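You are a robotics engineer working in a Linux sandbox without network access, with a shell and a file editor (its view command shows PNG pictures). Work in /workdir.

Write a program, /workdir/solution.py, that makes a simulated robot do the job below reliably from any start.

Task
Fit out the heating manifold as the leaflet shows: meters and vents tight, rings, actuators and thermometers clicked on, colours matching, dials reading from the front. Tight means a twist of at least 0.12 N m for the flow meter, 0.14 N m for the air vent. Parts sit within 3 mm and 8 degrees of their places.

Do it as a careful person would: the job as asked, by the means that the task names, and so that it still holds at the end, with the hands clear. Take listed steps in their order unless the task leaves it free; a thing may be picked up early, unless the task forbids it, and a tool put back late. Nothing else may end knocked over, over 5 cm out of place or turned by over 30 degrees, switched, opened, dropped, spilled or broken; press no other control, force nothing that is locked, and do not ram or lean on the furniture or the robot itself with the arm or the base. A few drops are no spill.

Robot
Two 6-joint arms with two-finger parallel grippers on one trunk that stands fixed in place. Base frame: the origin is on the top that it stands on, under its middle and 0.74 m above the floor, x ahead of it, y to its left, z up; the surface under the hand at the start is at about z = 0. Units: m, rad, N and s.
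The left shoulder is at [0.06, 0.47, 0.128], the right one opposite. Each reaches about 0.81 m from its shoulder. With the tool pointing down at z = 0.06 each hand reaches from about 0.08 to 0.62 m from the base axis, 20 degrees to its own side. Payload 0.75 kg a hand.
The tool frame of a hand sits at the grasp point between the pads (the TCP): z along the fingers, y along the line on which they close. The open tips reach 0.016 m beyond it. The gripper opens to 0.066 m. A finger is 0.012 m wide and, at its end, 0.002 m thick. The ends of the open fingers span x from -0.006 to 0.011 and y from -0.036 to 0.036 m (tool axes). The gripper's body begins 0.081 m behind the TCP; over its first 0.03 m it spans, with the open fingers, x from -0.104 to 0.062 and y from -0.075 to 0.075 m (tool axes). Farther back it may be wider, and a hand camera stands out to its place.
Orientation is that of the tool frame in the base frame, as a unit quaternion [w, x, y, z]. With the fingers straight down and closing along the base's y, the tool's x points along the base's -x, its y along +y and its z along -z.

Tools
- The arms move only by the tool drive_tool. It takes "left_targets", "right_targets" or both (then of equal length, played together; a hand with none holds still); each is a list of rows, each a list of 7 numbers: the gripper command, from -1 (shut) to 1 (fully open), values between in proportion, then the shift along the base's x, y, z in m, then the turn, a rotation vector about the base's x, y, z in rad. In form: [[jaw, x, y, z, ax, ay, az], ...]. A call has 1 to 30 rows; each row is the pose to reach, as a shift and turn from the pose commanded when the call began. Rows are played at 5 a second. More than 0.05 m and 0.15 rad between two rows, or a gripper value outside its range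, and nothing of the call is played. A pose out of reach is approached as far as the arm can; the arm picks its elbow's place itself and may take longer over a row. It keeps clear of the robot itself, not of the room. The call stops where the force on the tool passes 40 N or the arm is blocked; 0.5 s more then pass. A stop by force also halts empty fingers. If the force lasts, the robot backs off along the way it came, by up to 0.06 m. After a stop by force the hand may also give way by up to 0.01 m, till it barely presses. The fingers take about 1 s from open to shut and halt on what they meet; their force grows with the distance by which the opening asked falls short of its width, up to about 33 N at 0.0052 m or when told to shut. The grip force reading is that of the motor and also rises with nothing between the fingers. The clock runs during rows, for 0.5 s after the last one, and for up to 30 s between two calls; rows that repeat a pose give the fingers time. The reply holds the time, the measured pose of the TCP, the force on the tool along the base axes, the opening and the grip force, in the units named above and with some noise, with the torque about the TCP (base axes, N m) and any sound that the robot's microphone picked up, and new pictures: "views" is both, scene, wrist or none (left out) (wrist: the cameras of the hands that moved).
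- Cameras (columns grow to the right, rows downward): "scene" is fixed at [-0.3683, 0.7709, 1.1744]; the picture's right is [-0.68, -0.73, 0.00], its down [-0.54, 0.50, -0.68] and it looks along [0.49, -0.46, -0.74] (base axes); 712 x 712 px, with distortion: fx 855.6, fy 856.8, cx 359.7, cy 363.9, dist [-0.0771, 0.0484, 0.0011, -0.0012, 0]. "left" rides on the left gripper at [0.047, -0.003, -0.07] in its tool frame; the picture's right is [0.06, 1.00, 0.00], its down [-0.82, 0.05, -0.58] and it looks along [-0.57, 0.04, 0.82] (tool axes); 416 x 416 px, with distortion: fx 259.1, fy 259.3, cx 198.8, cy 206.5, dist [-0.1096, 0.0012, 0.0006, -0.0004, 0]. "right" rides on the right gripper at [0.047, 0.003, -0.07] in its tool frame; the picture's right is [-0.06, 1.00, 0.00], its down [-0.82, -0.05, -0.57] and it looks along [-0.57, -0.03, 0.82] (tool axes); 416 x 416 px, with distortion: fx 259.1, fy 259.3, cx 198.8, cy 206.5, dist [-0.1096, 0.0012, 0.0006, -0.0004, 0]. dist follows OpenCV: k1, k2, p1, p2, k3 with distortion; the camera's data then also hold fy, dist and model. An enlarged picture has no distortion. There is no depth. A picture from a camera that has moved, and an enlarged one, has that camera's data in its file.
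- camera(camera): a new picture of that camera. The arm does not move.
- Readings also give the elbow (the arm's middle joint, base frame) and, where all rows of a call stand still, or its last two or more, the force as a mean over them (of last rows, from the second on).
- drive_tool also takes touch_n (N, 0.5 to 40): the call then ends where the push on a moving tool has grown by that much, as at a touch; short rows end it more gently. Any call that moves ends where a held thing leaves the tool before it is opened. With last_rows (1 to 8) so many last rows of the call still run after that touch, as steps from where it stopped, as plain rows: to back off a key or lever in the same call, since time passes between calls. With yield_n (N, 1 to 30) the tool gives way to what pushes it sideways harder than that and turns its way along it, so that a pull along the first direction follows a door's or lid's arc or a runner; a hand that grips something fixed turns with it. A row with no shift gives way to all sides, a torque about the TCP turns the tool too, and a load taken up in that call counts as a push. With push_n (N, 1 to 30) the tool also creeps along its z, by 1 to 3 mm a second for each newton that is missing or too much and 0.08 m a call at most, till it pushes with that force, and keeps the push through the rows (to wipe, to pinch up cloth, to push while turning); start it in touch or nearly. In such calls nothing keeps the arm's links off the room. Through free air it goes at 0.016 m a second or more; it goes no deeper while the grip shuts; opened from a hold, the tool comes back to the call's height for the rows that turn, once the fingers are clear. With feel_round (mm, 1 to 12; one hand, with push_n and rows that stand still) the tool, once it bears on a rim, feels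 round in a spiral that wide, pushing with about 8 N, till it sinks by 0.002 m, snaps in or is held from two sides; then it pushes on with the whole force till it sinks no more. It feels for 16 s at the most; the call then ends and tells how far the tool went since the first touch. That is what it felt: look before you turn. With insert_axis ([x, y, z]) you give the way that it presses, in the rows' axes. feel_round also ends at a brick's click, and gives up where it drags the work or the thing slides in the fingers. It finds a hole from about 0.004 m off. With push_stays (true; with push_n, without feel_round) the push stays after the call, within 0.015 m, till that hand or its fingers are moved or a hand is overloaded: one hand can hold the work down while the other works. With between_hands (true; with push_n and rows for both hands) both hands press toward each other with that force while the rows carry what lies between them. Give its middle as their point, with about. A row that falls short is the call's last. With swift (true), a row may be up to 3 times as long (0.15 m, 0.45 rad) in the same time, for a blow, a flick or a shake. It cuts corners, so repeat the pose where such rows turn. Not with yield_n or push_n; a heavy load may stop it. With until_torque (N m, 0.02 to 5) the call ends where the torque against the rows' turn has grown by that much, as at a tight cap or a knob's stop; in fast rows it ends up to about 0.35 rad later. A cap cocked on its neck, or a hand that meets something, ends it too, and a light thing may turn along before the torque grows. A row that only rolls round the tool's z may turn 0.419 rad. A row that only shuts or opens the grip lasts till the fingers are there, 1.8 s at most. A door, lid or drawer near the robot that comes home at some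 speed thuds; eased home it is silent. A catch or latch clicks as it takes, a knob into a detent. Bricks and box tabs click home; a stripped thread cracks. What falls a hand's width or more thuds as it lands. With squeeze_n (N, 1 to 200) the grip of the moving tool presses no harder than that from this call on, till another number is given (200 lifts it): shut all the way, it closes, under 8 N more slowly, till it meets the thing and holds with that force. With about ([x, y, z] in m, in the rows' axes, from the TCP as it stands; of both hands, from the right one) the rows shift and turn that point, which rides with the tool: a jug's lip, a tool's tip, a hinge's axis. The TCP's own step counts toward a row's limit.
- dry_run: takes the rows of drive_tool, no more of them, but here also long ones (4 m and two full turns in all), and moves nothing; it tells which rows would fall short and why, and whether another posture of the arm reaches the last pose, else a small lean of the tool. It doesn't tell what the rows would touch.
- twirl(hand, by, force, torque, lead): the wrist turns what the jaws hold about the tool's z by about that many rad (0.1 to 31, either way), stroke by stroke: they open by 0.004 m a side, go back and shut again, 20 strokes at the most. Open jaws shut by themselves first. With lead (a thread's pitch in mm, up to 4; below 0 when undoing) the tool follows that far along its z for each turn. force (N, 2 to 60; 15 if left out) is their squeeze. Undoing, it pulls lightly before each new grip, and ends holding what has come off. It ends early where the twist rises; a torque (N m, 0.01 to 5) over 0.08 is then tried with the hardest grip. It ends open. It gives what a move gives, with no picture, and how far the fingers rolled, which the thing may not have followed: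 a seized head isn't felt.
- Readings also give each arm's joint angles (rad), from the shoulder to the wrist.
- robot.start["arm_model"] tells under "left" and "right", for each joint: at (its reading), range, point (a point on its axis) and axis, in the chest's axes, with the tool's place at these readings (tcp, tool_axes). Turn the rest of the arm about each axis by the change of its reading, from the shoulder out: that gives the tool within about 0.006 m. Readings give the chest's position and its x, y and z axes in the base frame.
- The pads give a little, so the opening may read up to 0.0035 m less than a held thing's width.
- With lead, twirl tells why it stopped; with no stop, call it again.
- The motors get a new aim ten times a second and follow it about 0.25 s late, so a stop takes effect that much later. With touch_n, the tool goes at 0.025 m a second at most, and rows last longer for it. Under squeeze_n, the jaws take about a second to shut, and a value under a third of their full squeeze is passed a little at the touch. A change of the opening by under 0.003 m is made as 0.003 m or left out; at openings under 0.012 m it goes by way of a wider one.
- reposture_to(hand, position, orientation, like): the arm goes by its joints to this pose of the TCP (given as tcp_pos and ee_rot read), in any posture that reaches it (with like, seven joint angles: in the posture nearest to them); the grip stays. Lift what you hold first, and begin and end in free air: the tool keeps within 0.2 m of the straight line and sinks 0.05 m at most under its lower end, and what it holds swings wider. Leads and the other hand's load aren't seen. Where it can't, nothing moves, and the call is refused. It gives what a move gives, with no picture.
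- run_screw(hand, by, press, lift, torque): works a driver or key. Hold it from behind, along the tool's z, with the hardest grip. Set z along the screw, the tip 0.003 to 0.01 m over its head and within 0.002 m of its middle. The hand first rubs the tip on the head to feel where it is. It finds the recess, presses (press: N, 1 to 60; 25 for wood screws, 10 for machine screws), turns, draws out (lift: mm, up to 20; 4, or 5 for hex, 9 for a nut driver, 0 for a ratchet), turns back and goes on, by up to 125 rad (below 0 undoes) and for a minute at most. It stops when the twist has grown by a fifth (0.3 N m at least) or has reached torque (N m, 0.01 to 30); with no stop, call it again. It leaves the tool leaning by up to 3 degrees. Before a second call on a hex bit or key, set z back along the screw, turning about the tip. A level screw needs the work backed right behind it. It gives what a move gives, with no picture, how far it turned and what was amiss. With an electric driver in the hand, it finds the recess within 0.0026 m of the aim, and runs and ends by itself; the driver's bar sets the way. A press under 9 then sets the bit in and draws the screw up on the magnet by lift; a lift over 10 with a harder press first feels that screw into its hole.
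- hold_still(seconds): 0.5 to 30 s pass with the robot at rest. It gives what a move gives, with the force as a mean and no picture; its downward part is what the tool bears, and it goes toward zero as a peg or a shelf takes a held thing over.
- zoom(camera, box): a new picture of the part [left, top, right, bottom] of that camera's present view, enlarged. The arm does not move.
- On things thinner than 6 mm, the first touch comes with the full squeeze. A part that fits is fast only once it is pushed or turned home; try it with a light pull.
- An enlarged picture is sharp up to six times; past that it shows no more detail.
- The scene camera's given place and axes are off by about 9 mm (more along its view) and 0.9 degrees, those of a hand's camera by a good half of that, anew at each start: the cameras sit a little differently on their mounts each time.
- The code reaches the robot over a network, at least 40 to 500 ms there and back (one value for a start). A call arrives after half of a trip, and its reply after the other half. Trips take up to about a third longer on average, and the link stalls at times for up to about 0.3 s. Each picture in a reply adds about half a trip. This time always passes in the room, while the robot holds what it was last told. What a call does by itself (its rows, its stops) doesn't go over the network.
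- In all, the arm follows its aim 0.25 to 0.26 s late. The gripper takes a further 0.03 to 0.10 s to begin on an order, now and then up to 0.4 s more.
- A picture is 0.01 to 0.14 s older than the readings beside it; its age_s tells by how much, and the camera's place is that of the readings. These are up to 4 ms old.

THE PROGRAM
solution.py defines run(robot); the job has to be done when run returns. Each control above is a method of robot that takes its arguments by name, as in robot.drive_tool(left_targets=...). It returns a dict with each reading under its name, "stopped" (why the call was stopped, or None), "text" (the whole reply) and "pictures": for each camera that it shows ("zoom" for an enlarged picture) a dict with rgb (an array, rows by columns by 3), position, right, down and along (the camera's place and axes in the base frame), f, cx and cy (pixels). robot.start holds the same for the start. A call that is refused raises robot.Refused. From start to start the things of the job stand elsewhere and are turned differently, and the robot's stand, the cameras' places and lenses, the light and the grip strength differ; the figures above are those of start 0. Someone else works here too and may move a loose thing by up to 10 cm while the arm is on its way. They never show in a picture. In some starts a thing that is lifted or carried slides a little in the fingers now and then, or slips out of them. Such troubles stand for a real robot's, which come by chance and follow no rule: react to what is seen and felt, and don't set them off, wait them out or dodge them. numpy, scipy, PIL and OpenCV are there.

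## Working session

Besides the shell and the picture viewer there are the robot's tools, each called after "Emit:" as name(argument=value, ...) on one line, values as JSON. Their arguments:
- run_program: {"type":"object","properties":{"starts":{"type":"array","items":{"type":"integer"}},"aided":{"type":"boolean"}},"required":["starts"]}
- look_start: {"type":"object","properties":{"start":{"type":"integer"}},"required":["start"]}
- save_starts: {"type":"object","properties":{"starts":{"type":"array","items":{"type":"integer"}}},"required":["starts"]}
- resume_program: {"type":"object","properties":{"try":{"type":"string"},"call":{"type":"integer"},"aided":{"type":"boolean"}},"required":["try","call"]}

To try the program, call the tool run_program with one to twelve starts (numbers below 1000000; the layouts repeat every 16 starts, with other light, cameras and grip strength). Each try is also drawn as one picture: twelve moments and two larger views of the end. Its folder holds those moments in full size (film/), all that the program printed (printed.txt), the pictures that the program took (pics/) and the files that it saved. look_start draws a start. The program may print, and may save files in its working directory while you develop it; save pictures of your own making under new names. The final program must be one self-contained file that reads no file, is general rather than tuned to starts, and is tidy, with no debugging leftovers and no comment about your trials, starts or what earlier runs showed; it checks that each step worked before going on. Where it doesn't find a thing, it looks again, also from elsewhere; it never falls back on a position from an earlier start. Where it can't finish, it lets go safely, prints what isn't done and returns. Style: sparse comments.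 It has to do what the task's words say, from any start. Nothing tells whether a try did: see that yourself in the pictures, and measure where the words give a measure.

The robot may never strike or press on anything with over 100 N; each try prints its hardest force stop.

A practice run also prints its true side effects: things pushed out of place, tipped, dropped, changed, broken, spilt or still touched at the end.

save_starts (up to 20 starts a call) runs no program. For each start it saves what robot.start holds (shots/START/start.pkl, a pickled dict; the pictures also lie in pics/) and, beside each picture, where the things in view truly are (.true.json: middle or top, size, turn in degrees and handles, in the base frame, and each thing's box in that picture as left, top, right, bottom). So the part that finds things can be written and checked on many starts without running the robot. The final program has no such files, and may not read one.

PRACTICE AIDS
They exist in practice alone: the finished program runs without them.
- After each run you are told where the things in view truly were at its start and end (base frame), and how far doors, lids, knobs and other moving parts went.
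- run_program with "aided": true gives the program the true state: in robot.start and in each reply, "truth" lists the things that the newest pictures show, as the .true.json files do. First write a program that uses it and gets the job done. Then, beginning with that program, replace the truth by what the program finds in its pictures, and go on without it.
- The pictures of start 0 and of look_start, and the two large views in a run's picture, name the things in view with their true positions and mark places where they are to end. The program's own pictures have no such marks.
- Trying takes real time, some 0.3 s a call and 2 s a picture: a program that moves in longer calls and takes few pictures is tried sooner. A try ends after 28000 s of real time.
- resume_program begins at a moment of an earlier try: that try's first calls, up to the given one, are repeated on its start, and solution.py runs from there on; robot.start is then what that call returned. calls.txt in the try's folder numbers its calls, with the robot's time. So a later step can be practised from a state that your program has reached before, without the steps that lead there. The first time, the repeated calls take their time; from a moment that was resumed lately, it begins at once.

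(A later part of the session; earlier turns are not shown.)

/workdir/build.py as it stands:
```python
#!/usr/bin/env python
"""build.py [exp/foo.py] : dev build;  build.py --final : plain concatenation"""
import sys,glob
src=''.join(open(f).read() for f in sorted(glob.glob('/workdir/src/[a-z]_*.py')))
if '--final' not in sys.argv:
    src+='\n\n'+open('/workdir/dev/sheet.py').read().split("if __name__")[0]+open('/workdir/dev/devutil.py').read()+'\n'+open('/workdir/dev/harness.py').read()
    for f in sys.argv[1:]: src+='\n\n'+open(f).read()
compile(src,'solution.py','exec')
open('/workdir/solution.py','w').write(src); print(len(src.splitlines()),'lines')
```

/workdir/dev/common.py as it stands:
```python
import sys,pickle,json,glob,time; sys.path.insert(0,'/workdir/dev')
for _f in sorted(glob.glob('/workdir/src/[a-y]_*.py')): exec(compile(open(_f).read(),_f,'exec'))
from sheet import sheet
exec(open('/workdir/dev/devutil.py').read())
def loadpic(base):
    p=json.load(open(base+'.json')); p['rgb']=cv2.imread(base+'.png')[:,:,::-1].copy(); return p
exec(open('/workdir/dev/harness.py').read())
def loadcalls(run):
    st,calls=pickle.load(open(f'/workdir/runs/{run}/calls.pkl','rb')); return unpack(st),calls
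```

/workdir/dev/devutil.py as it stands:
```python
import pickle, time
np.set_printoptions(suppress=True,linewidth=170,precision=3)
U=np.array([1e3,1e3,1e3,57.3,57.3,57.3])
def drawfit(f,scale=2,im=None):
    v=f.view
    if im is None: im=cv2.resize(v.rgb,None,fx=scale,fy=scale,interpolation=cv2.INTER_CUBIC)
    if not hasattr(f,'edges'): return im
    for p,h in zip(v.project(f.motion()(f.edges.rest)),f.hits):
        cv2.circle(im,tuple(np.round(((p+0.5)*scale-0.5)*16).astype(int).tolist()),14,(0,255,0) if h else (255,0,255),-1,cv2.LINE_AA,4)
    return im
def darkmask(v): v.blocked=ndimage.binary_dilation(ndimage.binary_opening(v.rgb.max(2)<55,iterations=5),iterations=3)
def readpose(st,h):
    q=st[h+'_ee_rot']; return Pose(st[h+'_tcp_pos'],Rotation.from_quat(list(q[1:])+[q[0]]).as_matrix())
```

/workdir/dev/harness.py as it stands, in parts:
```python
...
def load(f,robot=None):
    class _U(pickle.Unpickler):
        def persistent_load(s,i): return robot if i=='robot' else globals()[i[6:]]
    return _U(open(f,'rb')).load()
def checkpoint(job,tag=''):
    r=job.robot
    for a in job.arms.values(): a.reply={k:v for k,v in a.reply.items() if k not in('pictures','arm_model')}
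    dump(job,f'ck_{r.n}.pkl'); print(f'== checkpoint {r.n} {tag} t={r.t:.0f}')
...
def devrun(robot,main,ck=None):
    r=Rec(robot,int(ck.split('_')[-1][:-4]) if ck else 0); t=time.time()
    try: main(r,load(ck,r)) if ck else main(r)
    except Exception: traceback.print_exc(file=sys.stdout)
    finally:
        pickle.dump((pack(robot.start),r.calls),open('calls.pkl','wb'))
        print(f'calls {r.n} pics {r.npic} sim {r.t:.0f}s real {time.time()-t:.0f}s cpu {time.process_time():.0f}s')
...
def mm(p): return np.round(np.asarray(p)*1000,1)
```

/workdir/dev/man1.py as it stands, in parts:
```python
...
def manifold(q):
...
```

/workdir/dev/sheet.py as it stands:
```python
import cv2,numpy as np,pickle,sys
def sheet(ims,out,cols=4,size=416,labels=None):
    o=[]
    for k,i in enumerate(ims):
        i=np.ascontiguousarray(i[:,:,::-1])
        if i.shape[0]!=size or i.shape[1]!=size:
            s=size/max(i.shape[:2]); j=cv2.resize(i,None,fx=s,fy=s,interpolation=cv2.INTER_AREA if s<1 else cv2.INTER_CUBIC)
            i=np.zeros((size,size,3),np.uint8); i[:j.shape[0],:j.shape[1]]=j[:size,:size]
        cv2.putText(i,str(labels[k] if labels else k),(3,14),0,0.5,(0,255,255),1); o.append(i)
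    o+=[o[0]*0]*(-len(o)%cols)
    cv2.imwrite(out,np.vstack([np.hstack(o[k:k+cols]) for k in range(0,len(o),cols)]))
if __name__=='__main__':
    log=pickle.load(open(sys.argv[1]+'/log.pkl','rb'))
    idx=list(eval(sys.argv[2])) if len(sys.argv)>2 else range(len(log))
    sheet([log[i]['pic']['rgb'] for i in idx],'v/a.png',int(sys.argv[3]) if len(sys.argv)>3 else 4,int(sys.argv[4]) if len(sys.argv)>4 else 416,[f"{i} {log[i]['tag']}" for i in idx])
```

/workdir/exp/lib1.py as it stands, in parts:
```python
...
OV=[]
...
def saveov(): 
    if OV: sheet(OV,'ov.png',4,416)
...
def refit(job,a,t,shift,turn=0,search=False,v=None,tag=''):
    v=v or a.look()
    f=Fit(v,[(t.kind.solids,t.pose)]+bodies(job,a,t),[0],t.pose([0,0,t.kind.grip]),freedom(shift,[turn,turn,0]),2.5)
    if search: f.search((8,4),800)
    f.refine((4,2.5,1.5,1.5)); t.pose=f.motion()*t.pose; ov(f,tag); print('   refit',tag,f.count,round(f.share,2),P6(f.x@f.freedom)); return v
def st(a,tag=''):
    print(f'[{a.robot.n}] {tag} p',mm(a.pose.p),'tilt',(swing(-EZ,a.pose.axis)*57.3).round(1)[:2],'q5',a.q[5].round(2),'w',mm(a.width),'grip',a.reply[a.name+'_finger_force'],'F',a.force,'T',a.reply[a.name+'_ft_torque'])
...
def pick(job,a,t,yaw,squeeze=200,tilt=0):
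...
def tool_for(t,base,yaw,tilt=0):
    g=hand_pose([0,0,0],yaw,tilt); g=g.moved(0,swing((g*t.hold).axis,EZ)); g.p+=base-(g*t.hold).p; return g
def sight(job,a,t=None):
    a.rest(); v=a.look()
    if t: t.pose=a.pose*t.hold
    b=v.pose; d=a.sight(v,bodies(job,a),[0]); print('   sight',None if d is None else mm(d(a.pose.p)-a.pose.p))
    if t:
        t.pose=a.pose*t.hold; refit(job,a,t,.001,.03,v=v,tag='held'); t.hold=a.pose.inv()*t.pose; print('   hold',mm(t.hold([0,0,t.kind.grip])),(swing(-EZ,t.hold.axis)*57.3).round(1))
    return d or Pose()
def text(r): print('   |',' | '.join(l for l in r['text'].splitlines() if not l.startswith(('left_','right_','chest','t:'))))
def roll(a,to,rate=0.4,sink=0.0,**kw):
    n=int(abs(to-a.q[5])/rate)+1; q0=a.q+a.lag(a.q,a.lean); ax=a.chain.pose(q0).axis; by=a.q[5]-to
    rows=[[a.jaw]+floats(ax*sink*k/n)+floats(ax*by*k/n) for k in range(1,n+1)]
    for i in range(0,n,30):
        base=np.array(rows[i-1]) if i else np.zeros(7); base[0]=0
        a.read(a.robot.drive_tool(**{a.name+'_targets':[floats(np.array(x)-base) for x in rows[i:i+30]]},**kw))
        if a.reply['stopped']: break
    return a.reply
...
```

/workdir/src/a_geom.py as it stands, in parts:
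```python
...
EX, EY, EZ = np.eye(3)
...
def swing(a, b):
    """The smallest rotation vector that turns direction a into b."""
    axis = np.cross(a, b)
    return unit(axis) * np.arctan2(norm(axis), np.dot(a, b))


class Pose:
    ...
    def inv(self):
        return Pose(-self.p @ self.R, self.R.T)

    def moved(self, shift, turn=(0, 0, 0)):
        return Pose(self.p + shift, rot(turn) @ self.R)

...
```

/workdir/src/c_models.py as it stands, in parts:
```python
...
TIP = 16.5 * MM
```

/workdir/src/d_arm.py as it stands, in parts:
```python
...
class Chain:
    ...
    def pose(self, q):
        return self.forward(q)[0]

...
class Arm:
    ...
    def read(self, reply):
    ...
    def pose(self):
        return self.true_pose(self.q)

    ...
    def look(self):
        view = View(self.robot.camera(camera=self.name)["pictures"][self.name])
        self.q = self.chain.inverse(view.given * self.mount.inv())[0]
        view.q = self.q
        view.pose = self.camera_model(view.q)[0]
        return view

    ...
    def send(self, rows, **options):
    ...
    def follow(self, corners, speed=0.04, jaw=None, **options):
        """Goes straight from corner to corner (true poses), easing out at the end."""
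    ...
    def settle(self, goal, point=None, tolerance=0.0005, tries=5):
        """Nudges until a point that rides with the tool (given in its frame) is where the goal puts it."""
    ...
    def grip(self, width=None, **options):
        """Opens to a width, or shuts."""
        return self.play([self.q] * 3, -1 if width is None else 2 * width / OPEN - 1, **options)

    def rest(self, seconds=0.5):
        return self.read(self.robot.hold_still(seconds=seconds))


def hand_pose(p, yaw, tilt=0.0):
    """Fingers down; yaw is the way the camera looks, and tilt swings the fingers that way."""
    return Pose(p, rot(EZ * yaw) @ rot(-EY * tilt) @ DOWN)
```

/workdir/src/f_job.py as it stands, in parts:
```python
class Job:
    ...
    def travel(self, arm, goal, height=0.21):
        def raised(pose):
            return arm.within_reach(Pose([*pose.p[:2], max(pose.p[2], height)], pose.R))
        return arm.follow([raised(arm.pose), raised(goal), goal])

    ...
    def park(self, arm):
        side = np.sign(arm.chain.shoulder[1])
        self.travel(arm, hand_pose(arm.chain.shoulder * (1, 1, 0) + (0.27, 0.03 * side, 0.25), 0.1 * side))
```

View /workdir/v/a.png

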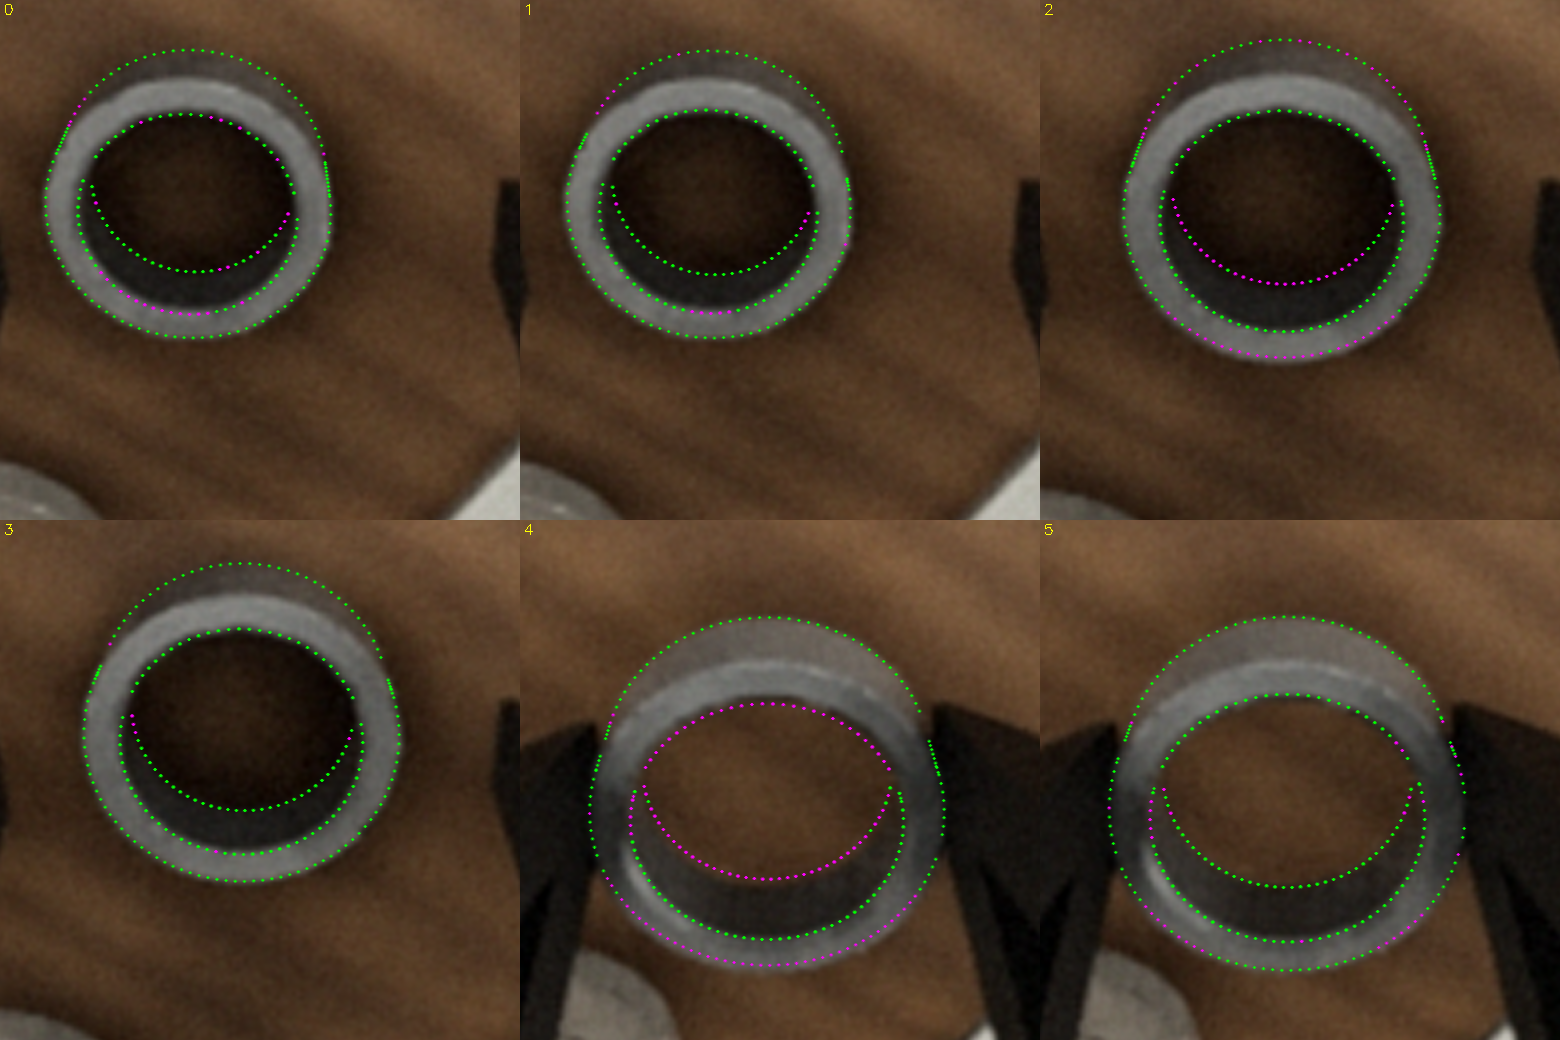

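```bash
cd /workdir
sed -i 's/refit(job,a,t,.002,.05,tag=.held.)/refit(job,a,t,.002,.002,tag="held")/; s/refit(job,a,t,.001,.03,v=v/refit(job,a,t,.001,.002,v=v/' exp/lib1.py
cat >> exp/lib1.py <<'EOF'
def profile2(a,t,site,step,n,limit=30):
    out=[]
    for k in range(n):
        a.send([np.r_[0,0,-step,0,0,0]]*2); out.append(f'{((a.pose*t.hold).p-site)[2]*1000:.1f}:{a.force[2]:.0f}')
        if a.reply.get('heard'): out.append('<'+a.reply['heard']+'>'); break
        if a.force[2]>limit or a.reply['stopped']: break
    print('   z:F',' '.join(out)); return k+1
def rel(a,t,site,tag): st(a,tag); print('   base-site',mm((a.pose*t.hold).p-site),'t',a.robot.t)
def unload(a): a.send([np.zeros(6)]*6,push_n=1)
def above(job,a,t,site,clear,yaw,h=.17):
    job.travel(a,tool_for(t,site+EZ*(clear+.015),yaw),h); d=sight(job,a,t); site=d(site)
    g=tool_for(t,site+EZ*clear,yaw); a.follow([g],0.01); a.settle(g,t.hold.p,.0006); rel(a,t,site,'above'); return site
def leave(job,a,t,site):
    a.grip(t.kind.width+.014); a.follow([a.pose.moved(EZ*.02)]); a.rest(); t.pose=Pose(site); refit(job,a,t,[.001,.001,.004],search=True,tag='left'); print('   left at',mm(t.pose.p-site))
    a.follow([a.pose.moved(EZ*.05)])
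EOF
cat > exp/e11.py <<'EOF'
def main(r,job):
    try:
        a=job.arms['right']
        t=job.things[18]; pick(job,a,t,0.6)
        site=above(job,a,t,job.manifold([-.0425,-.0825,.066]),.022,0.3)
        profile2(a,t,site,.002,40,34); OV.append(a.look().rgb); unload(a); rel(a,t,site,'unloaded'); leave(job,a,t,site)
        job.park(a); checkpoint(job,'actuator done')
        a=job.arms['left']
        t=job.things[5]; pick(job,a,t,0.2)
        site=above(job,a,t,job.manifold([.0425,.140,.0624]),.023,0.0); checkpoint(job,'thermo above')
        profile2(a,t,site,.002,40,34); OV.append(a.look().rgb); unload(a); rel(a,t,site,'unloaded'); leave(job,a,t,site)
        checkpoint(job,'thermo done')
        t=job.things[7]; pick(job,a,t,0.2)
        site=np.array([.14,0.0,0]); yaw=-1.2
        job.travel(a,tool_for(t,site+EZ*.02,yaw),.2); a.follow([tool_for(t,site+EZ*.004,yaw)],.01); a.settle(tool_for(t,site+EZ*.004,yaw),t.hold.p,.001); rel(a,t,site,'above')
        profile2(a,t,site,.001,20,5); rel(a,t,site,'down'); site=(a.pose*t.hold).p*(1,1,0)
        leave(job,a,t,site); job.park(a); checkpoint(job,'vent relayed')
    finally: saveov()
def run(robot): devrun(robot,main,'/workdir/runs/016_start0/ck_342.pkl')
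EOF
python build.py exp/lib1.py exp/e11.py; cat dev/fitgen2.py
```

```text
1067 lines
from scipy.spatial import cKDTree
def fitparams(V,M,build,P0,fixed=(),Ws=(4,3,2,1.5,1.5),psig=1.5,camsig=(.0007,.002),msig=(5,5,0.3,1e-4,1e-4,.05),show=None):
    """global pose M (6 more params: mm, rad) + per-view camera corrections"""
    q=dict(P0); names=[k for k in q if k not in fixed]; n0=len(names); n=n0+6
    for v in V: v.y=np.zeros(6); v.p0=getattr(v,'p0',v.pose); v.pose=v.p0
    for W in Ws:
        S=build(q); Ss=[build({**q,k:q[k]+1e-3}) for k in names]; data=[]
        for v in V:
            E=Outline(v,[(S,M)]+v.fingers,[0],2.5)
            if len(E)<10: continue
            uv=v.project(E.points); off,st=E.measure(v,uv,W); trust=np.clip((st-0.15)/0.25,0,1)
            eye=M.inv()(v.pose.p); L=M.inv()(E.points); J=np.zeros((len(E),n+6))
            raw=lambda s,sp: np.concatenate([p for p,t in s.curves(eye,sp)] or [np.zeros((0,3))])
            sps=[2.5*norm(eye-s.middle)/v.f[0] for s in S]
            R0=[raw(s,sp) for s,sp in zip(S,sps)]; idx=cKDTree(np.concatenate(R0)).query(L)[1]
            sig=lambda s: s.profile.tobytes()+s.at.tobytes() if hasattr(s,'profile') else s.corners.tobytes()
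            for k,S2 in enumerate(Ss):
                D=[]
                for s,s2,sp,r0 in zip(S,S2,sps,R0):
                    if sig(s)==sig(s2): D.append(r0*0); continue
                    r2=raw(s2,sp); D.append(r2-r0 if len(r2)==len(r0) else r0*0)
                J[:,k]=((v.project(M(L+np.concatenate(D)[idx]))-uv)*E.normal).sum(1)/1e-3
            p0=v.pose
            for k in range(6):
                e=np.zeros(6); e[k]=1e-6
                J[:,n0+k]=((v.project(M.moved(e[:3],e[3:])(L))-uv)*E.normal).sum(1)/1e-6*(1e-3 if k<3 else 1)
                v.pose=p0.moved(e[:3],e[3:]); J[:,n+k]=((v.project(E.points)-uv)*E.normal).sum(1)/1e-6; v.pose=p0
            data.append([v,J,off,trust,np.zeros(6)]); v.E=E; v.off=off; v.st=st
        x=np.zeros(n); pc=np.diag([1/camsig[0]**2]*3+[1/camsig[1]**2]*3)
        for it in range(10):
            A=np.diag(1/np.r_[[psig]*n0,msig]**2); b=np.zeros(n); c=max(W*0.7**it,0.5); T=[]
            for v,J,r,tr,y in data:
                w=tr/(1+((r-J@np.r_[x,y])/c)**2)**2/4; H=J.T@(J*w[:,None]); g=J.T@(w*r); g[n:]-=pc@v.y
                Hi=np.linalg.inv(H[n:,n:]+pc); A+=H[:n,:n]-H[:n,n:]@Hi@H[n:,:n]; b+=g[:n]-H[:n,n:]@Hi@g[n:]; T.append((Hi,H[n:,:n],g[n:]))
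            x=np.linalg.solve(A,b)
            for d,(Hi,Hc,g) in zip(data,T): d[4]=Hi@(g-Hc@x)
        for k,nm in enumerate(names): q[nm]+=x[k]
        M=M.moved(x[n0:n0+3]*1e-3,x[n0+3:])
        for v,J,r,tr,y in data: v.pose=v.pose.moved(y[:3],y[3:]); v.y=v.y+y
    r=np.concatenate([d[2][d[3]>0.5] for d in data]); print(len(r),'med',np.median(np.abs(r)).round(3),'M',mm(M.p),(rotvec(M.R)*57.3).round(1),'cam rms',P6(np.sqrt(np.mean([v.y**2 for v in V],0))))
    sd=np.sqrt(np.diag(np.linalg.inv(A)))
    print(', '.join(f'{k}={q[k]:.1f}'+('?' if sd[j]>0.35 else '') for j,k in enumerate(names)))
    ims=[]
    for v in V:
        if not hasattr(v,'E'): continue
        uv=v.project(v.E.points); c=(uv.min(0)+uv.max(0))/2; r=(uv.max(0)-uv.min(0)).max()/2+6; s=190/r
        im=cv2.warpAffine(v.rgb,np.array([[s,0,190-s*c[0]],[0,s,190-s*c[1]]]),(380,380),flags=cv2.INTER_CUBIC)
        for p,t in zip(uv,v.st): cv2.circle(im,tuple((((p-c)*s+190)*16).astype(int).tolist()),14,(0,255,0) if t>.22 else (255,0,255),-1,cv2.LINE_AA,4)
        ims.append(im)
    return q,M,ims
exec(open('/workdir/dev/fitgen.py').read().split('def colourstats')[1].join(['def colourstats','']))
```

Emit:
resume_program(try="016_start0", call=342)

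```text
start 0: the program ran to its end; ended at 706 s after 124 calls; force stops 0; side effects: none; picture: runs/017_start0/film.png
truly, at the start (base frame, m): lock collar middle [0.21, 0.491, 0.006], turned 7.0 degrees; lock collar middle [0.506, 0.5, 0.006], turned 38.0 degrees; lock collar middle [0.073, 0.188, 0.006], turned 140.0 degrees; lock collar middle [0.163, 0.338, 0.006], turned -123.0 degrees; flow meter middle [0.337, 0.561, 0.05], turned -77.0 degrees; valve adapter ring middle [0.129, -0.108, 0.006], turned -89.0 degrees; yellow actuator middle [0.168, -0.322, 0.021], turned -29.0 degrees; flow meter middle [0.349, 0.509, 0.05], turned -77.0 degrees; valve adapter ring middle [0.177, -0.246, 0.006], turned -111.0 degrees; green actuator middle [0.405, -0.174, 0.026], turned -85.0 degrees; flow meter middle [0.36, 0.457, 0.05], turned -77.0 degrees; valve adapter ring middle [0.328, -0.179, 0.006], turned -124.0 degrees; orange actuator middle [0.446, -0.318, 0.026], turned -118.0 degrees; flow meter middle [0.372, 0.406, 0.05], turned -77.0 degrees; valve adapter ring middle [0.25, -0.255, 0.006], turned -63.0 degrees; purple actuator middle [0.47, -0.181, 0.026], turned -75.0 degrees
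truly, at the end (base frame, m): lock collar middle [0.21, 0.491, 0.006], turned 7.0 degrees; lock collar middle [0.506, 0.5, 0.006], turned 38.0 degrees; lock collar middle [0.073, 0.188, 0.006], turned 140.0 degrees; lock collar middle [0.355, 0.148, 0.09], turned -115.0 degrees; flow meter middle [0.337, 0.561, 0.05], turned -77.0 degrees; valve adapter ring middle [0.129, -0.108, 0.006], turned -89.0 degrees; yellow actuator middle [0.168, -0.322, 0.021], turned -29.0 degrees; flow meter middle [0.348, 0.509, 0.05], turned -77.0 degrees; valve adapter ring middle [0.177, -0.246, 0.006], turned -111.0 degrees; green actuator middle [0.405, -0.174, 0.026], turned -85.0 degrees; flow meter middle [0.36, 0.458, 0.05], turned -77.0 degrees; orange actuator middle [0.446, -0.318, 0.026], turned -118.0 degrees; flow meter middle [0.355, 0.148, 0.092], turned -113.0 degrees; valve adapter ring middle [0.25, -0.255, 0.006], turned -63.0 degrees; purple actuator middle [0.27, -0.018, 0.094], turned -85.0 degrees; air vent middle [0.121, 0.015, 0.029], turned -158.0 degrees
  -0.5 -0.9  0.   0.   0. ]
[400] pre p [324.9 427.8  63.5] tilt [0.  0.1] q5 0.31 w 54.5 grip 0.1 F [ 1.1 -0.2  3.5] T [-0.06, 0.1, 0.06]
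   refit pre 284 0.96 [-0.   0.3 -0.1  0.   0.   0. ]
   miss [ 1.2 -1.   0.5  0.1  0.1 -0.1]
   miss [ 0.   0.3 -0.5  0.1 -0.2 -0.2]
[405] shut p [323.7 428.5  46.1] tilt [-0.1 -0.1] q5 0.3 w 37.5 grip 32.6 F [ 6.1 -2.3 -0.6] T [0.04, 0.1, 0.07]
[406] lifted p [323.2 429.6  79.4] tilt [-0.   0.1] q5 0.3 w 37.5 grip 32.7 F [-0.1 -0.5 -4.7] T [0.06, -0.1, -0.03]
   refit held 333 0.9 [-0.3  0.9  0.4 -0.  -0.   0. ]
   hold [-0.8  0.1 15.9] [-0.1  0.1  0. ]
   sight [-0.   0.4 -0.7]
   refit held 340 0.93 [-0.  -0.  -0.1 -0.   0.   0. ]
   hold [-0.8  0.1 16. ] [-0.   0.1  0. ]
[416] above p [374.1 187.9 125.1] tilt [-0.2  0. ] q5 0.73 w 37.5 grip 33.0 F [-0.5  0.   0.9] T [-0.01, -0.09, 0.01]
   base-site [-0.3  0.3 23.4] t 630.3
== checkpoint 416 thermo above t=630
   [435] heard: snap
   z:F 23.1:2 20.7:4 18.8:3 17.0:2 15.1:4 14.0:5 12.8:6 12.1:10 10.4:8 8.3:9 6.8:11 6.3:13 5.6:15 5.0:17 4.9:19 4.2:21 4.2:23 2.1:21 -1.0:20 <snap>
[437] unloaded p [375.4 188.3 100.3] tilt [-0.8 -0.4] q5 0.73 w 37.5 grip 33.0 F [-0.5  0.6 -0.7] T [-0.18, -0.27, 0.04]
   base-site [ 1.3  0.3 -1.4] t 656.8
   refit left 300 0.91 [ 0.9  0.6 -1.   0.   0.   0. ]
   left at [ 0.9  0.6 -1. ]
== checkpoint 442 thermo done t=663
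   refit hover 95 0.83 [0.4 0.1 0.3 0.  0.  0. ]
[446] pre p [301.1 531.   82.8] tilt [-0.2 -0.1] q5 -0.17 w 43.5 grip 0.1 F [ 0.9 -0.7  2.7] T [0.03, 0.12, 0.06]
   refit pre 142 0.78 [-0.1 -0.1 -0.5  0.   0.   0. ]
   miss [ 0.5  0.1  0.4  0.2 -0.2  0.2]
   miss [ 0.5  0.1  0.4  0.2 -0.2  0.2]
[450] shut p [302.2 532.   66.5] tilt [ 0.4 -0.1] q5 -0.14 w 27.0 grip 32.9 F [0.2 2.7 4.2] T [-0.03, 0.11, -0.11]
[451] lifted p [300.7 530.7  99.6] tilt [ 0.2 -0.2] q5 -0.15 w 27.0 grip 32.9 F [ 0.  -1.6 -5.6] T [0.08, -0.07, 0.08]
   refit held 205 0.82 [-0.3  0.5  0.9  0.  -0.   0. ]
   hold [ 0.7 -0.1 16.3] [ 0.4  0.1 -0. ]
[455] above p [139.7  -0.5  52.9] tilt [-0.  -0.2] q5 0.25 w 27.0 grip 33.0 F [ 0.2 -1.7  2.6] T [0.09, -0.04, 0.08]
   base-site [-0.7  0.1  4.7] t 687.7
   z:F 3.3:2 2.6:3 1.5:2 1.0:2 1.0:6
[460] down p [139.7  -1.   49.3] tilt [ 0.1 -0.2] q5 0.24 w 27.0 grip 33.0 F [ 0.6 -0.5  6.5] T [0.16, -0.06, 0.07]
   base-site [-0.7 -0.2  1. ] t 694.1
   refit left 198 0.77 [ 0.2 -0.8  0.1  0.   0.   0. ]
   left at [ 0.2 -0.8  0.1]
== checkpoint 466 vent relayed t=706
calls 466 pics 16 sim 706s real 177s cpu 2s
```

```bash
cd /workdir && head -30 runs/017_start0/printed.txt | cut -c1-420
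```

```text
   refit hover 231 1.0 [ 6.7 -5.6  0.4  0.   0.   0. ]
[347] pre p [ 485.7 -200.2   62.3] tilt [ 0.  -0.1] q5 -0.05 w 58.0 grip 0.1 F [0.3 0.6 2.6] T [-0.01, -0.06, -0.07]
   refit pre 307 1.0 [ 0.2 -0.1 -0.2  0.   0.   0. ]
   miss [ 0.5  0.2  0.5 -0.2  0.1  0.1]
   miss [ 0.5  0.2  0.5 -0.2  0.1  0.1]
[351] shut p [ 486.2 -200.    46.8] tilt [-0.  0.] q5 -0.04 w 40.8 grip 33.2 F [0.1 0.2 3.8] T [-0.05, 0.0, 0.11]
[352] lifted p [ 484.9 -199.5   78. ] tilt [-0.1  1. ] q5 -0.04 w 40.8 grip 32.8 F [ 0.3  1.3 -5.5] T [0.02, -0.1, -0.02]
   refit held 359 0.96 [ 0.1 -0.  -0.3 -0.1  0.2  0. ]
   hold [ 0.4  0.1 17.2] [-0.1  0.2  0. ]
   sight [ 0.2  0.  -0.4]
   refit held 260 0.87 [ 0.1  0.  -0.5 -0.   0.1  0. ]
   hold [ 0.3  0.1 17.7] [-0.1  0.2  0. ]
[360] above p [287.9 -34.4 135.7] tilt [-0.  -0.3] q5 0.78 w 40.5 grip 31.6 F [-4.5 -8.9 -3.7] T [0.0, 0.04, -0.02]
   base-site [ 0.1 -0.2 22.4] t 552.0
   z:F 22.7:-1 22.6:-0 22.1:1 19.9:2 18.3:2 16.3:2 14.8:2 12.0:2 11.6:3 8.8:2 8.5:9 8.5:11 8.4:12 8.4:14 8.3:15 8.3:16 8.3:17 8.4:18 8.4:21 8.4:22 8.3:24 8.2:26 8.0:29 7.8:29 7.5:31 7.3:32 7.0:34 6.6:35
[390] unloaded p [289.  -32.1 114.3] tilt [ 0.9 -0.9] q5 0.78 w 41.0 grip 32.1 F [-2.9 -7.5 -1.8] T [0.22, -0.17, 0.01]
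   base-site [1.6 2.8 1. ] t 590.2
   refit left 223 0.88 [0.1 0.2 1.5 0.  0.  0. ]
   left at [0.1 0.2 1.5]
== checkpoint 396 actuator done t=601
   refit hover 276 0.98 [ 1.  -0.5 -0.9  0.   0.   0. ]
[400] pre p [324.9 427.8  63.5] tilt [0.  0.1] q5 0.31 w 54.5 grip 0.1 F [ 1.1 -0.2  3.5] T [-0.06, 0.1, 0.06]
   refit pre 284 0.96 [-0.   0.3 -0.1  0.   0.   0. ]
   miss [ 1.2 -1.   0.5  0.1  0.1 -0.1]
   miss [ 0.   0.3 -0.5  0.1 -0.2 -0.2]
[405] shut p [323.7 428.5  46.1] tilt [-0.1 -0.1] q5 0.3 w 37.5 grip 32.6 F [ 6.1 -2.3 -0.6] T [0.04, 0.1, 0.07]
[406] lifted p [323.2 429.6  79.4] tilt [-0.   0.1] q5 0.3 w 37.5 grip 32.7 F [-0.1 -0.5 -4.7] T [0.06, -0.1, -0.03]
   refit held 333 0.9 [-0.3  0.9  0.4 -0.  -0.   0. ]
   hold [-0.8  0.1 15.9] [-0.1  0.1  0. ]
   sight [-0.   0.4 -0.7]
```

View /workdir/runs/017_start0/ov.png

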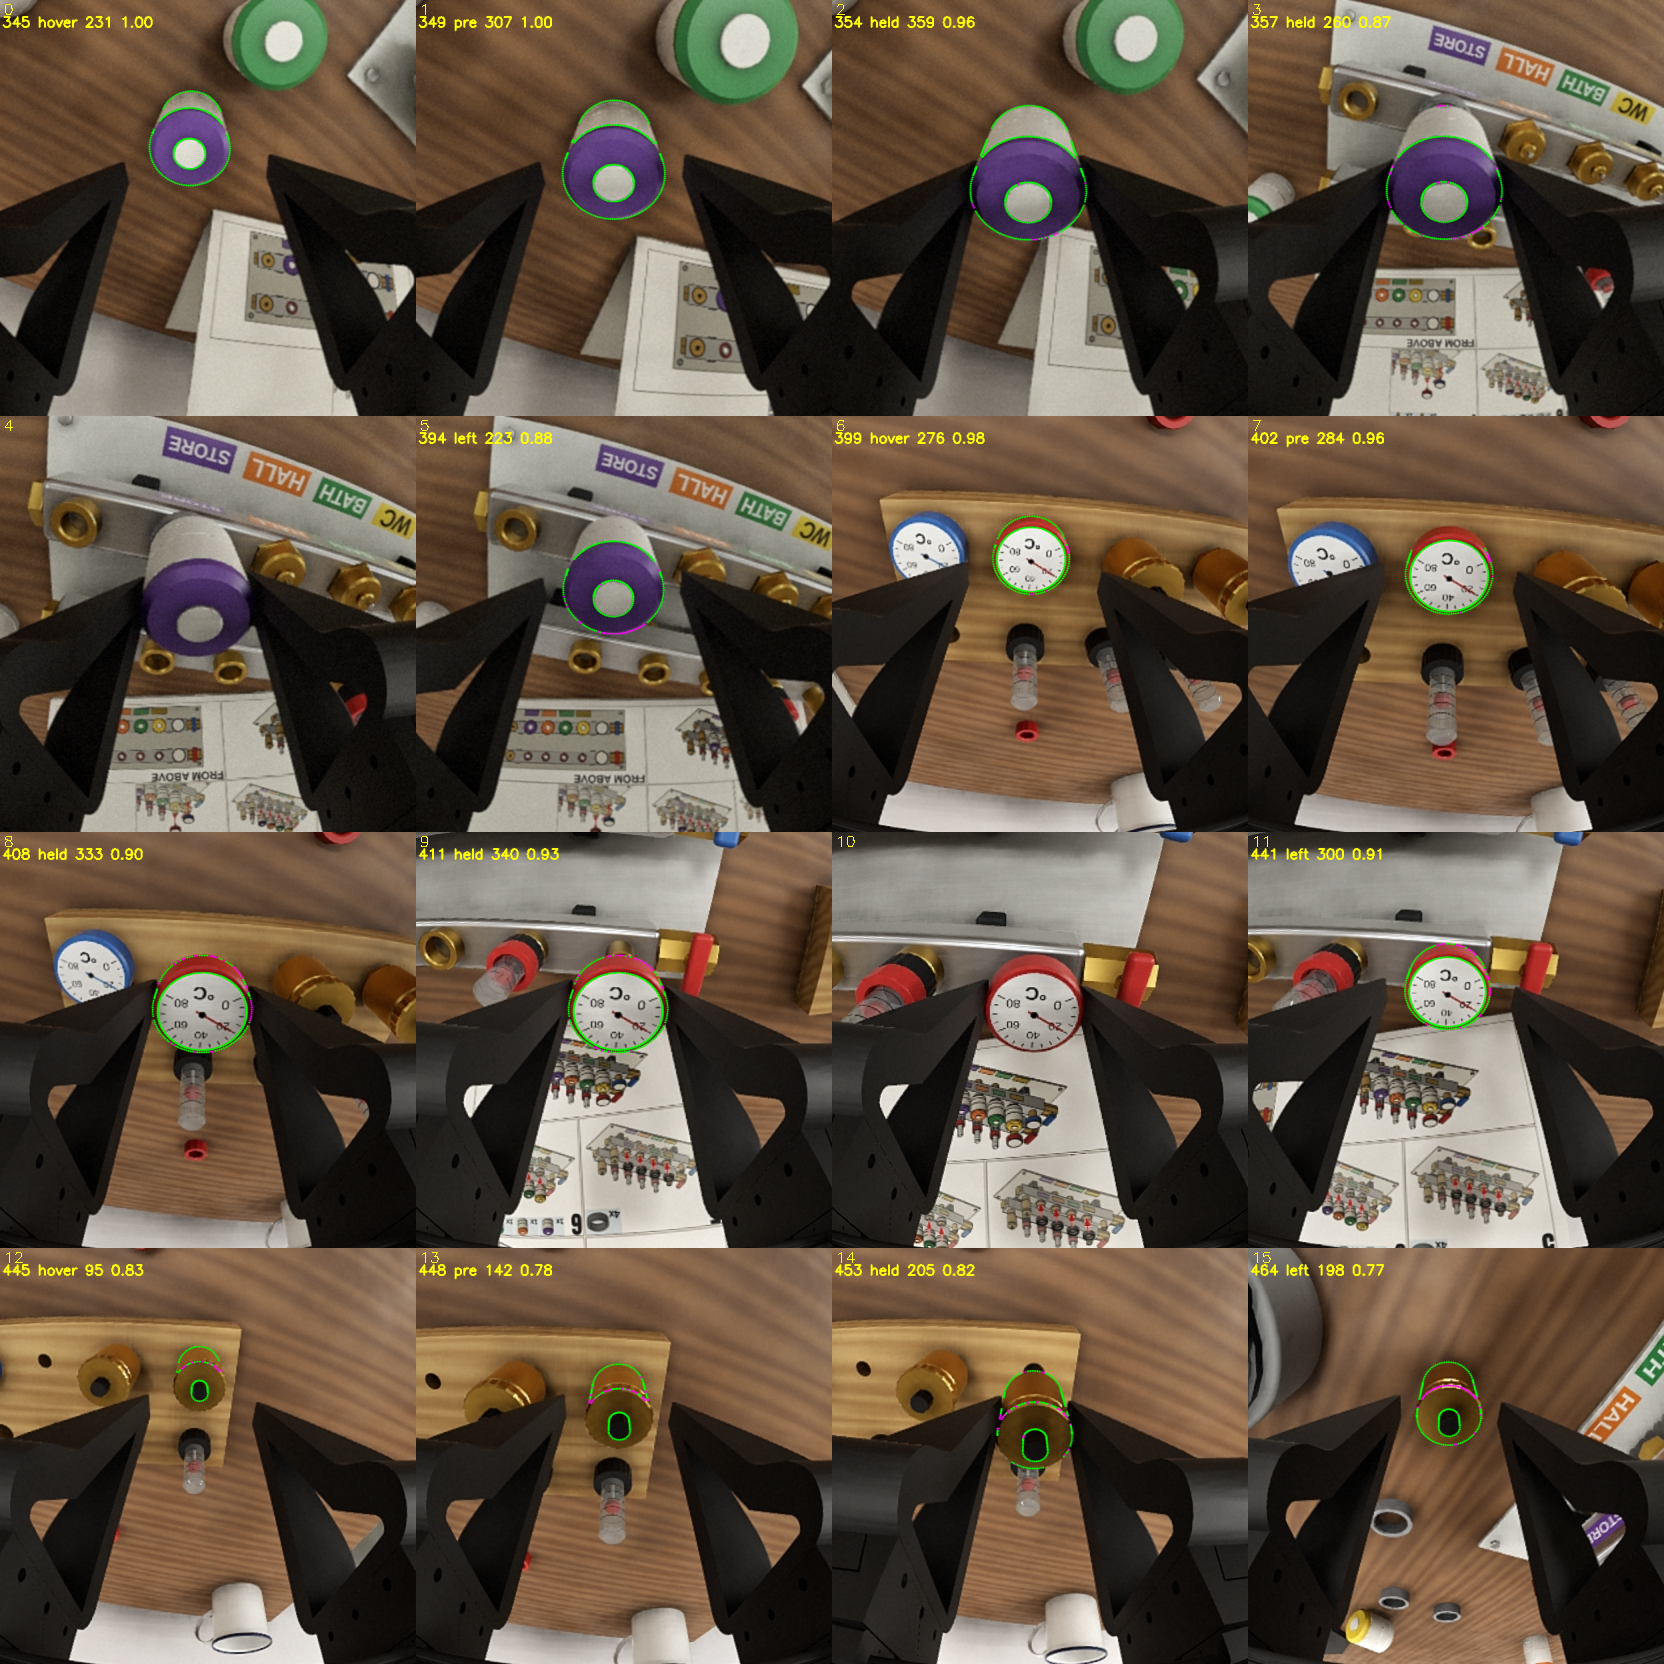

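```bash
cd /workdir
cat > /tmp/h.py <<'EOF'
exec(open('/workdir/dev/common.py').read()); exec(open('/workdir/exp/lib1.py').read())
job=load('runs/017_start0/ck_466.pkl')
st_,calls=loadcalls('017_start0')
for name,lo,hi in (('right',357,392),('left',415,438)):
    a=job.arms[name]
    for n,nm,kw,r in calls:
        if lo<=n<=hi and name+'_tcp_pos' in r and (n%2==0 or n<lo+12):
            a.read(r); print(n,nm[:5],mm(a.pose.p),(swing(-EZ,a.pose.axis)*57.3).round(1)[:2],a.force,r[name+'_ft_torque'],(a.q*1000).round(0))
EOF
python /tmp/h.py
```

```text
358 drive [286.8 -33.9 136.8] [-0.  -0.1] [-0.1  0.1  1.4] [-0.14, -0.05, 0.05] [1130.  512. 1143.   10. 1494.  780.]
359 drive [288.5 -35.3 132.6] [-0.  -0.1] [1.3 3.  0.6] [-0.07, -0.01, -0.01] [1125.  512. 1158.   10. 1480.  780.]
360 drive [287.9 -34.4 135.7] [-0.  -0.3] [-4.5 -8.9 -3.7] [0.0, 0.04, -0.02] [1128.  512. 1146.    9. 1489.  781.]
361 drive [288.4 -32.9 136. ] [ 0.4 -0.4] [-1.8 -2.4 -0.6] [-0.04, 0.06, -0.03] [1128.  513. 1145.    9. 1483.  781.]
362 drive [288.6 -32.4 135.9] [ 0.5 -0.5] [ 0.6 -2.3 -0.1] [-0.04, 0.09, -0.03] [1129.  512. 1145.    8. 1480.  782.]
363 drive [289.1 -31.4 135.4] [ 0.7 -0.6] [-0.7 -1.5  1. ] [-0.08, 0.07, -0.04] [1128.  514. 1145.    9. 1475.  781.]
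364 drive [289.3 -31.  133.2] [ 0.7 -0.6] [1.4 0.6 2.3] [-0.05, 0.06, -0.04] [1128.  516. 1149.    9. 1469.  781.]
365 drive [288.8 -31.2 131.6] [ 0.7 -0.6] [0.5 2.1 1.8] [-0.05, 0.09, -0.03] [1129.  515. 1156.    9. 1463.  782.]
366 drive [289.1 -31.  129.6] [ 0.8 -0.6] [1.1 0.4 1.6] [-0.03, 0.07, -0.04] [1128.  516. 1161.   10. 1455.  781.]
367 drive [289.3 -30.8 128.1] [ 0.9 -0.7] [1.  0.4 1.8] [-0.04, 0.05, -0.01] [1129.  516. 1165.    9. 1449.  781.]
368 drive [289.  -30.6 125.3] [ 0.7 -0.6] [0.6 1.3 2.1] [-0.03, 0.08, -0.02] [1129.  520. 1168.    9. 1445.  780.]
370 drive [289.1 -30.7 122.1] [ 0.9 -0.7] [ 1.1 -0.1  1.8] [-0.09, 0.09, -0.05] [1129.  519. 1180.    9. 1431.  780.]
372 drive [289.1 -30.8 121.8] [ 1.  -0.7] [ 3.1  5.6 10.9] [-0.36, 0.17, 0.02] [1129.  518. 1184.   10. 1428.  779.]
374 drive [289.4 -30.6 121.7] [ 1.3 -1. ] [ 1.5  4.4 14.1] [-0.54, 0.16, -0.05] [1129.  513. 1191.    7. 1418.  780.]
376 drive [289.6 -30.5 121.6] [ 1.5 -1.1] [ 1.1  0.8 16.5] [-0.59, 0.12, -0.06] [1129.  510. 1198.    6. 1409.  780.]
378 drive [289.6 -30.3 121.6] [ 2.  -1.4] [ 1.7  1.2 18.4] [-0.68, 0.05, -0.05] [1130.  503. 1209.    6. 1394.  780.]
380 drive [289.9 -30.1 121.6] [ 2.2 -1.5] [ 1.4 -1.1 22. ] [-0.74, 0.02, -0.01] [1129.  502. 1211.    5. 1391.  780.]
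382 drive [290.  -29.9 121.4] [ 2.5 -1.8] [-0.2 -1.6 26.2] [-0.84, 0.01, -0.04] [1130.  498. 1219.    3. 1381.  781.]
384 drive [290.1 -30.  121.1] [ 2.8 -2. ] [ 0.5 -1.6 29. ] [-0.85, 0.0, -0.01] [1130.  493. 1229.    3. 1368.  781.]
386 drive [290.2 -29.5 120.6] [ 2.9 -2. ] [-0.2 -2.5 32.4] [-0.95, 0.02, -0.06] [1130.  494. 1229.    4. 1366.  781.]
388 drive [290.7 -29.1 119.8] [ 3.2 -2.3] [-1.8 -4.1 34.6] [-1.08, -0.02, 0.01] [1130.  491. 1236.    2. 1354.  779.]
390 drive [289.  -32.1 114.3] [ 0.9 -0.9] [-2.9 -7.5 -1.8] [0.22, -0.17, 0.01] [1129.  516. 1211.    5. 1401.  778.]
392 drive [286.8 -35.  130. ] [ 0.  -0.4] [ 0.6 -0.3 -4.5] [0.02, -0.07, -0.08] [1130.  509. 1171.    7. 1467.  779.]
415 drive [374.5 186.5 124.9] [-0.1 -0.4] [ 5.3 -3.9 -0.6] [0.05, 0.04, 0.04] [ 757.  157. 1717.  -12. 1225.  736.]
416 drive [374.1 187.9 125.1] [-0.2  0. ] [-0.5  0.   0.9] [-0.01, -0.09, 0.01] [ 751.  156. 1719.   -5. 1230.  734.]
417 drive [374.6 187.7 124.8] [-0.3 -0.1] [-0.6 -0.7  2.3] [0.13, 0.0, 0.02] [ 751.  156. 1720.   -5. 1226.  735.]
418 drive [374.9 187.6 122.4] [-0.3 -0.1] [-0.3 -1.1  3.8] [0.09, 0.02, 0.07] [ 750.  159. 1723.   -5. 1219.  735.]
419 drive [375.  187.3 120.5] [-0.3 -0.1] [ 0.  -1.1  2.9] [0.11, 0.02, 0.07] [ 751.  162. 1726.   -5. 1213.  735.]
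420 drive [374.8 187.8 118.7] [-0.3 -0.1] [ 0.1 -1.3  2.5] [0.08, 0.05, 0.05] [ 750.  162. 1732.   -5. 1207.  735.]
421 drive [374.6 187.9 116.8] [-0.3 -0.1] [-0.3 -1.6  3.6] [0.09, 0.03, 0.07] [ 750.  163. 1737.   -5. 1201.  735.]
422 drive [375.3 188.1 115.7] [-0.3 -0.1] [-0.6 -0.5  4.9] [0.14, 0.1, 0.02] [ 749.  166. 1738.   -5. 1198.  736.]
423 drive [375.1 188.  114.5] [-0.3 -0.1] [ 0.  -1.3  6.5] [0.16, 0.12, 0.06] [ 749.  167. 1740.   -5. 1194.  736.]
424 drive [375.3 188.3 113.8] [-0.4 -0.2] [-0.2 -1.1  9.5] [0.22, 0.15, 0.05] [ 748.  166. 1745.   -5. 1188.  735.]
425 drive [375.2 188.1 112.1] [-0.6 -0.2] [-1.3  1.   8.2] [0.18, 0.16, 0.03] [ 748.  167. 1749.   -3. 1181.  734.]
426 drive [375.2 188.4 110. ] [-0.6 -0.3] [-0.4  0.   9. ] [0.21, 0.16, 0.07] [ 748.  168. 1755.   -5. 1173.  735.]
428 drive [375.1 188.3 108. ] [-0.6 -0.3] [-0.9 -0.5 12.6] [0.27, 0.26, 0.06] [ 749.  170. 1759.   -5. 1166.  736.]
430 drive [375.  188.2 106.7] [-0.7 -0.4] [-1.4  0.6 17. ] [0.38, 0.34, 0.08] [ 749.  170. 1764.   -5. 1159.  736.]
432 drive [375.1 188.3 105.8] [-0.9 -0.7] [-3.5  2.5 20.8] [0.45, 0.42, 0.03] [ 749.  168. 1770.   -4. 1149.  735.]
434 drive [375.2 188.4 103.8] [-1.1 -0.8] [-4.7  3.6 21.4] [0.44, 0.41, 0.0] [ 747.  167. 1778.   -3. 1137.  733.]
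438 drive [373.9 189.9  99.7] [-0.2  0. ] [-1.5  1.3  1.2] [-0.07, -0.05, 0.07] [ 748.  179. 1776.   -5. 1149.  735.]
```

```bash
cd /workdir && cat > exp/e12.py <<'EOF'
def main(r,job):
    try:
        a=job.arms['right']; t=job.things[18]
        top=t.pose([0,0,.0516]); a.jaw=-1
        def tipat(p,yaw):
            g=hand_pose(p,yaw); g.p-=g.R@[.0036,0,TIP]; return g
        job.travel(a,tipat(top+EZ*.012,0.9),.18); a.follow([tipat(top+EZ*.003,0.9)],.01); st(a,'above'); print(mm(a.pose([.0036,0,TIP])-top))
        a.follow([tipat(top-EZ*.002,0.9)],.005,touch_n=5); st(a,'touch'); print(mm(a.pose([.0036,0,TIP])-top))
        out=[]
        for k in range(30):
            a.send([np.r_[0,0,-.002,0,0,0]]*2); out.append(f'{mm(a.pose([.0036,0,TIP])-top)}:{a.force[2]:.0f}')
            if a.reply.get('heard') or a.reply['stopped'] or a.force[2]>38: break
        print(' '.join(out)); st(a,'pressed'); unload(a); st(a,'unloaded'); a.lean=np.zeros(6)
        a.follow([a.pose.moved(EZ*.02)],jaw=1); a.rest(); p=t.pose.p.copy(); refit(job,a,t,[.001,.001,.003],tag='pressed'); a.follow([a.pose.moved(EZ*.04)])
        t=job.things[7]; pick(job,a,t,1.4,squeeze=18)
        site=job.manifold([.0425,-.138,.060])
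        head=np.arctan2(*(site-a.chain.shoulder)[1::-1]); yaw=head-2.6
        job.travel(a,tool_for(t,site+EZ*.03,yaw),.21); d=sight(job,a,t); site=d(site)
        g=tool_for(t,site+EZ*.013,yaw); a.follow([g],0.01); a.settle(g,t.hold.p,.0007); rel(a,t,site,'above'); checkpoint(job,'vent above')
        a.follow([tool_for(t,site+EZ*.004,yaw)],.004,touch_n=5); rel(a,t,site,'touch')
        if (a.pose*t.hold).p[2]-site[2]>.008: a.send([np.zeros(6)]*5,push_n=6,feel_round=3); rel(a,t,site,'felt'); text(a.reply); unload(a); rel(a,t,site,'unloaded')
        for k in range(6):
            tq=[]
            for to in (0.9,-0.9,-2.7):
                a.roll(to); tq.append((a.reply['right_ft_torque'][2],mm((a.pose*t.hold).p-site)[2]))
            print('stroke',k,tq,a.force)
            a.grip(.038); 
            if tq[-1][0]>0.28: break
            a.roll(2.7); a.rest(); t.pose=Pose(site+EZ*.003); refit(job,a,t,[.001,.001,.003],tag='stroke')
            g=hand_pose(t.pose.p+EZ*(.032+TIP),a.pose.yaw-np.pi); a.settle(g,tolerance=.001); a.grip(); t.hold=a.pose.inv()*t.pose
        leave(job,a,t,site); job.park(a); checkpoint(job,'vent done')
    finally: saveov()
def run(robot): devrun(robot,main,'/workdir/runs/017_start0/ck_466.pkl')
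EOF
python build.py exp/lib1.py exp/e12.py
```

```text
1081 lines
```

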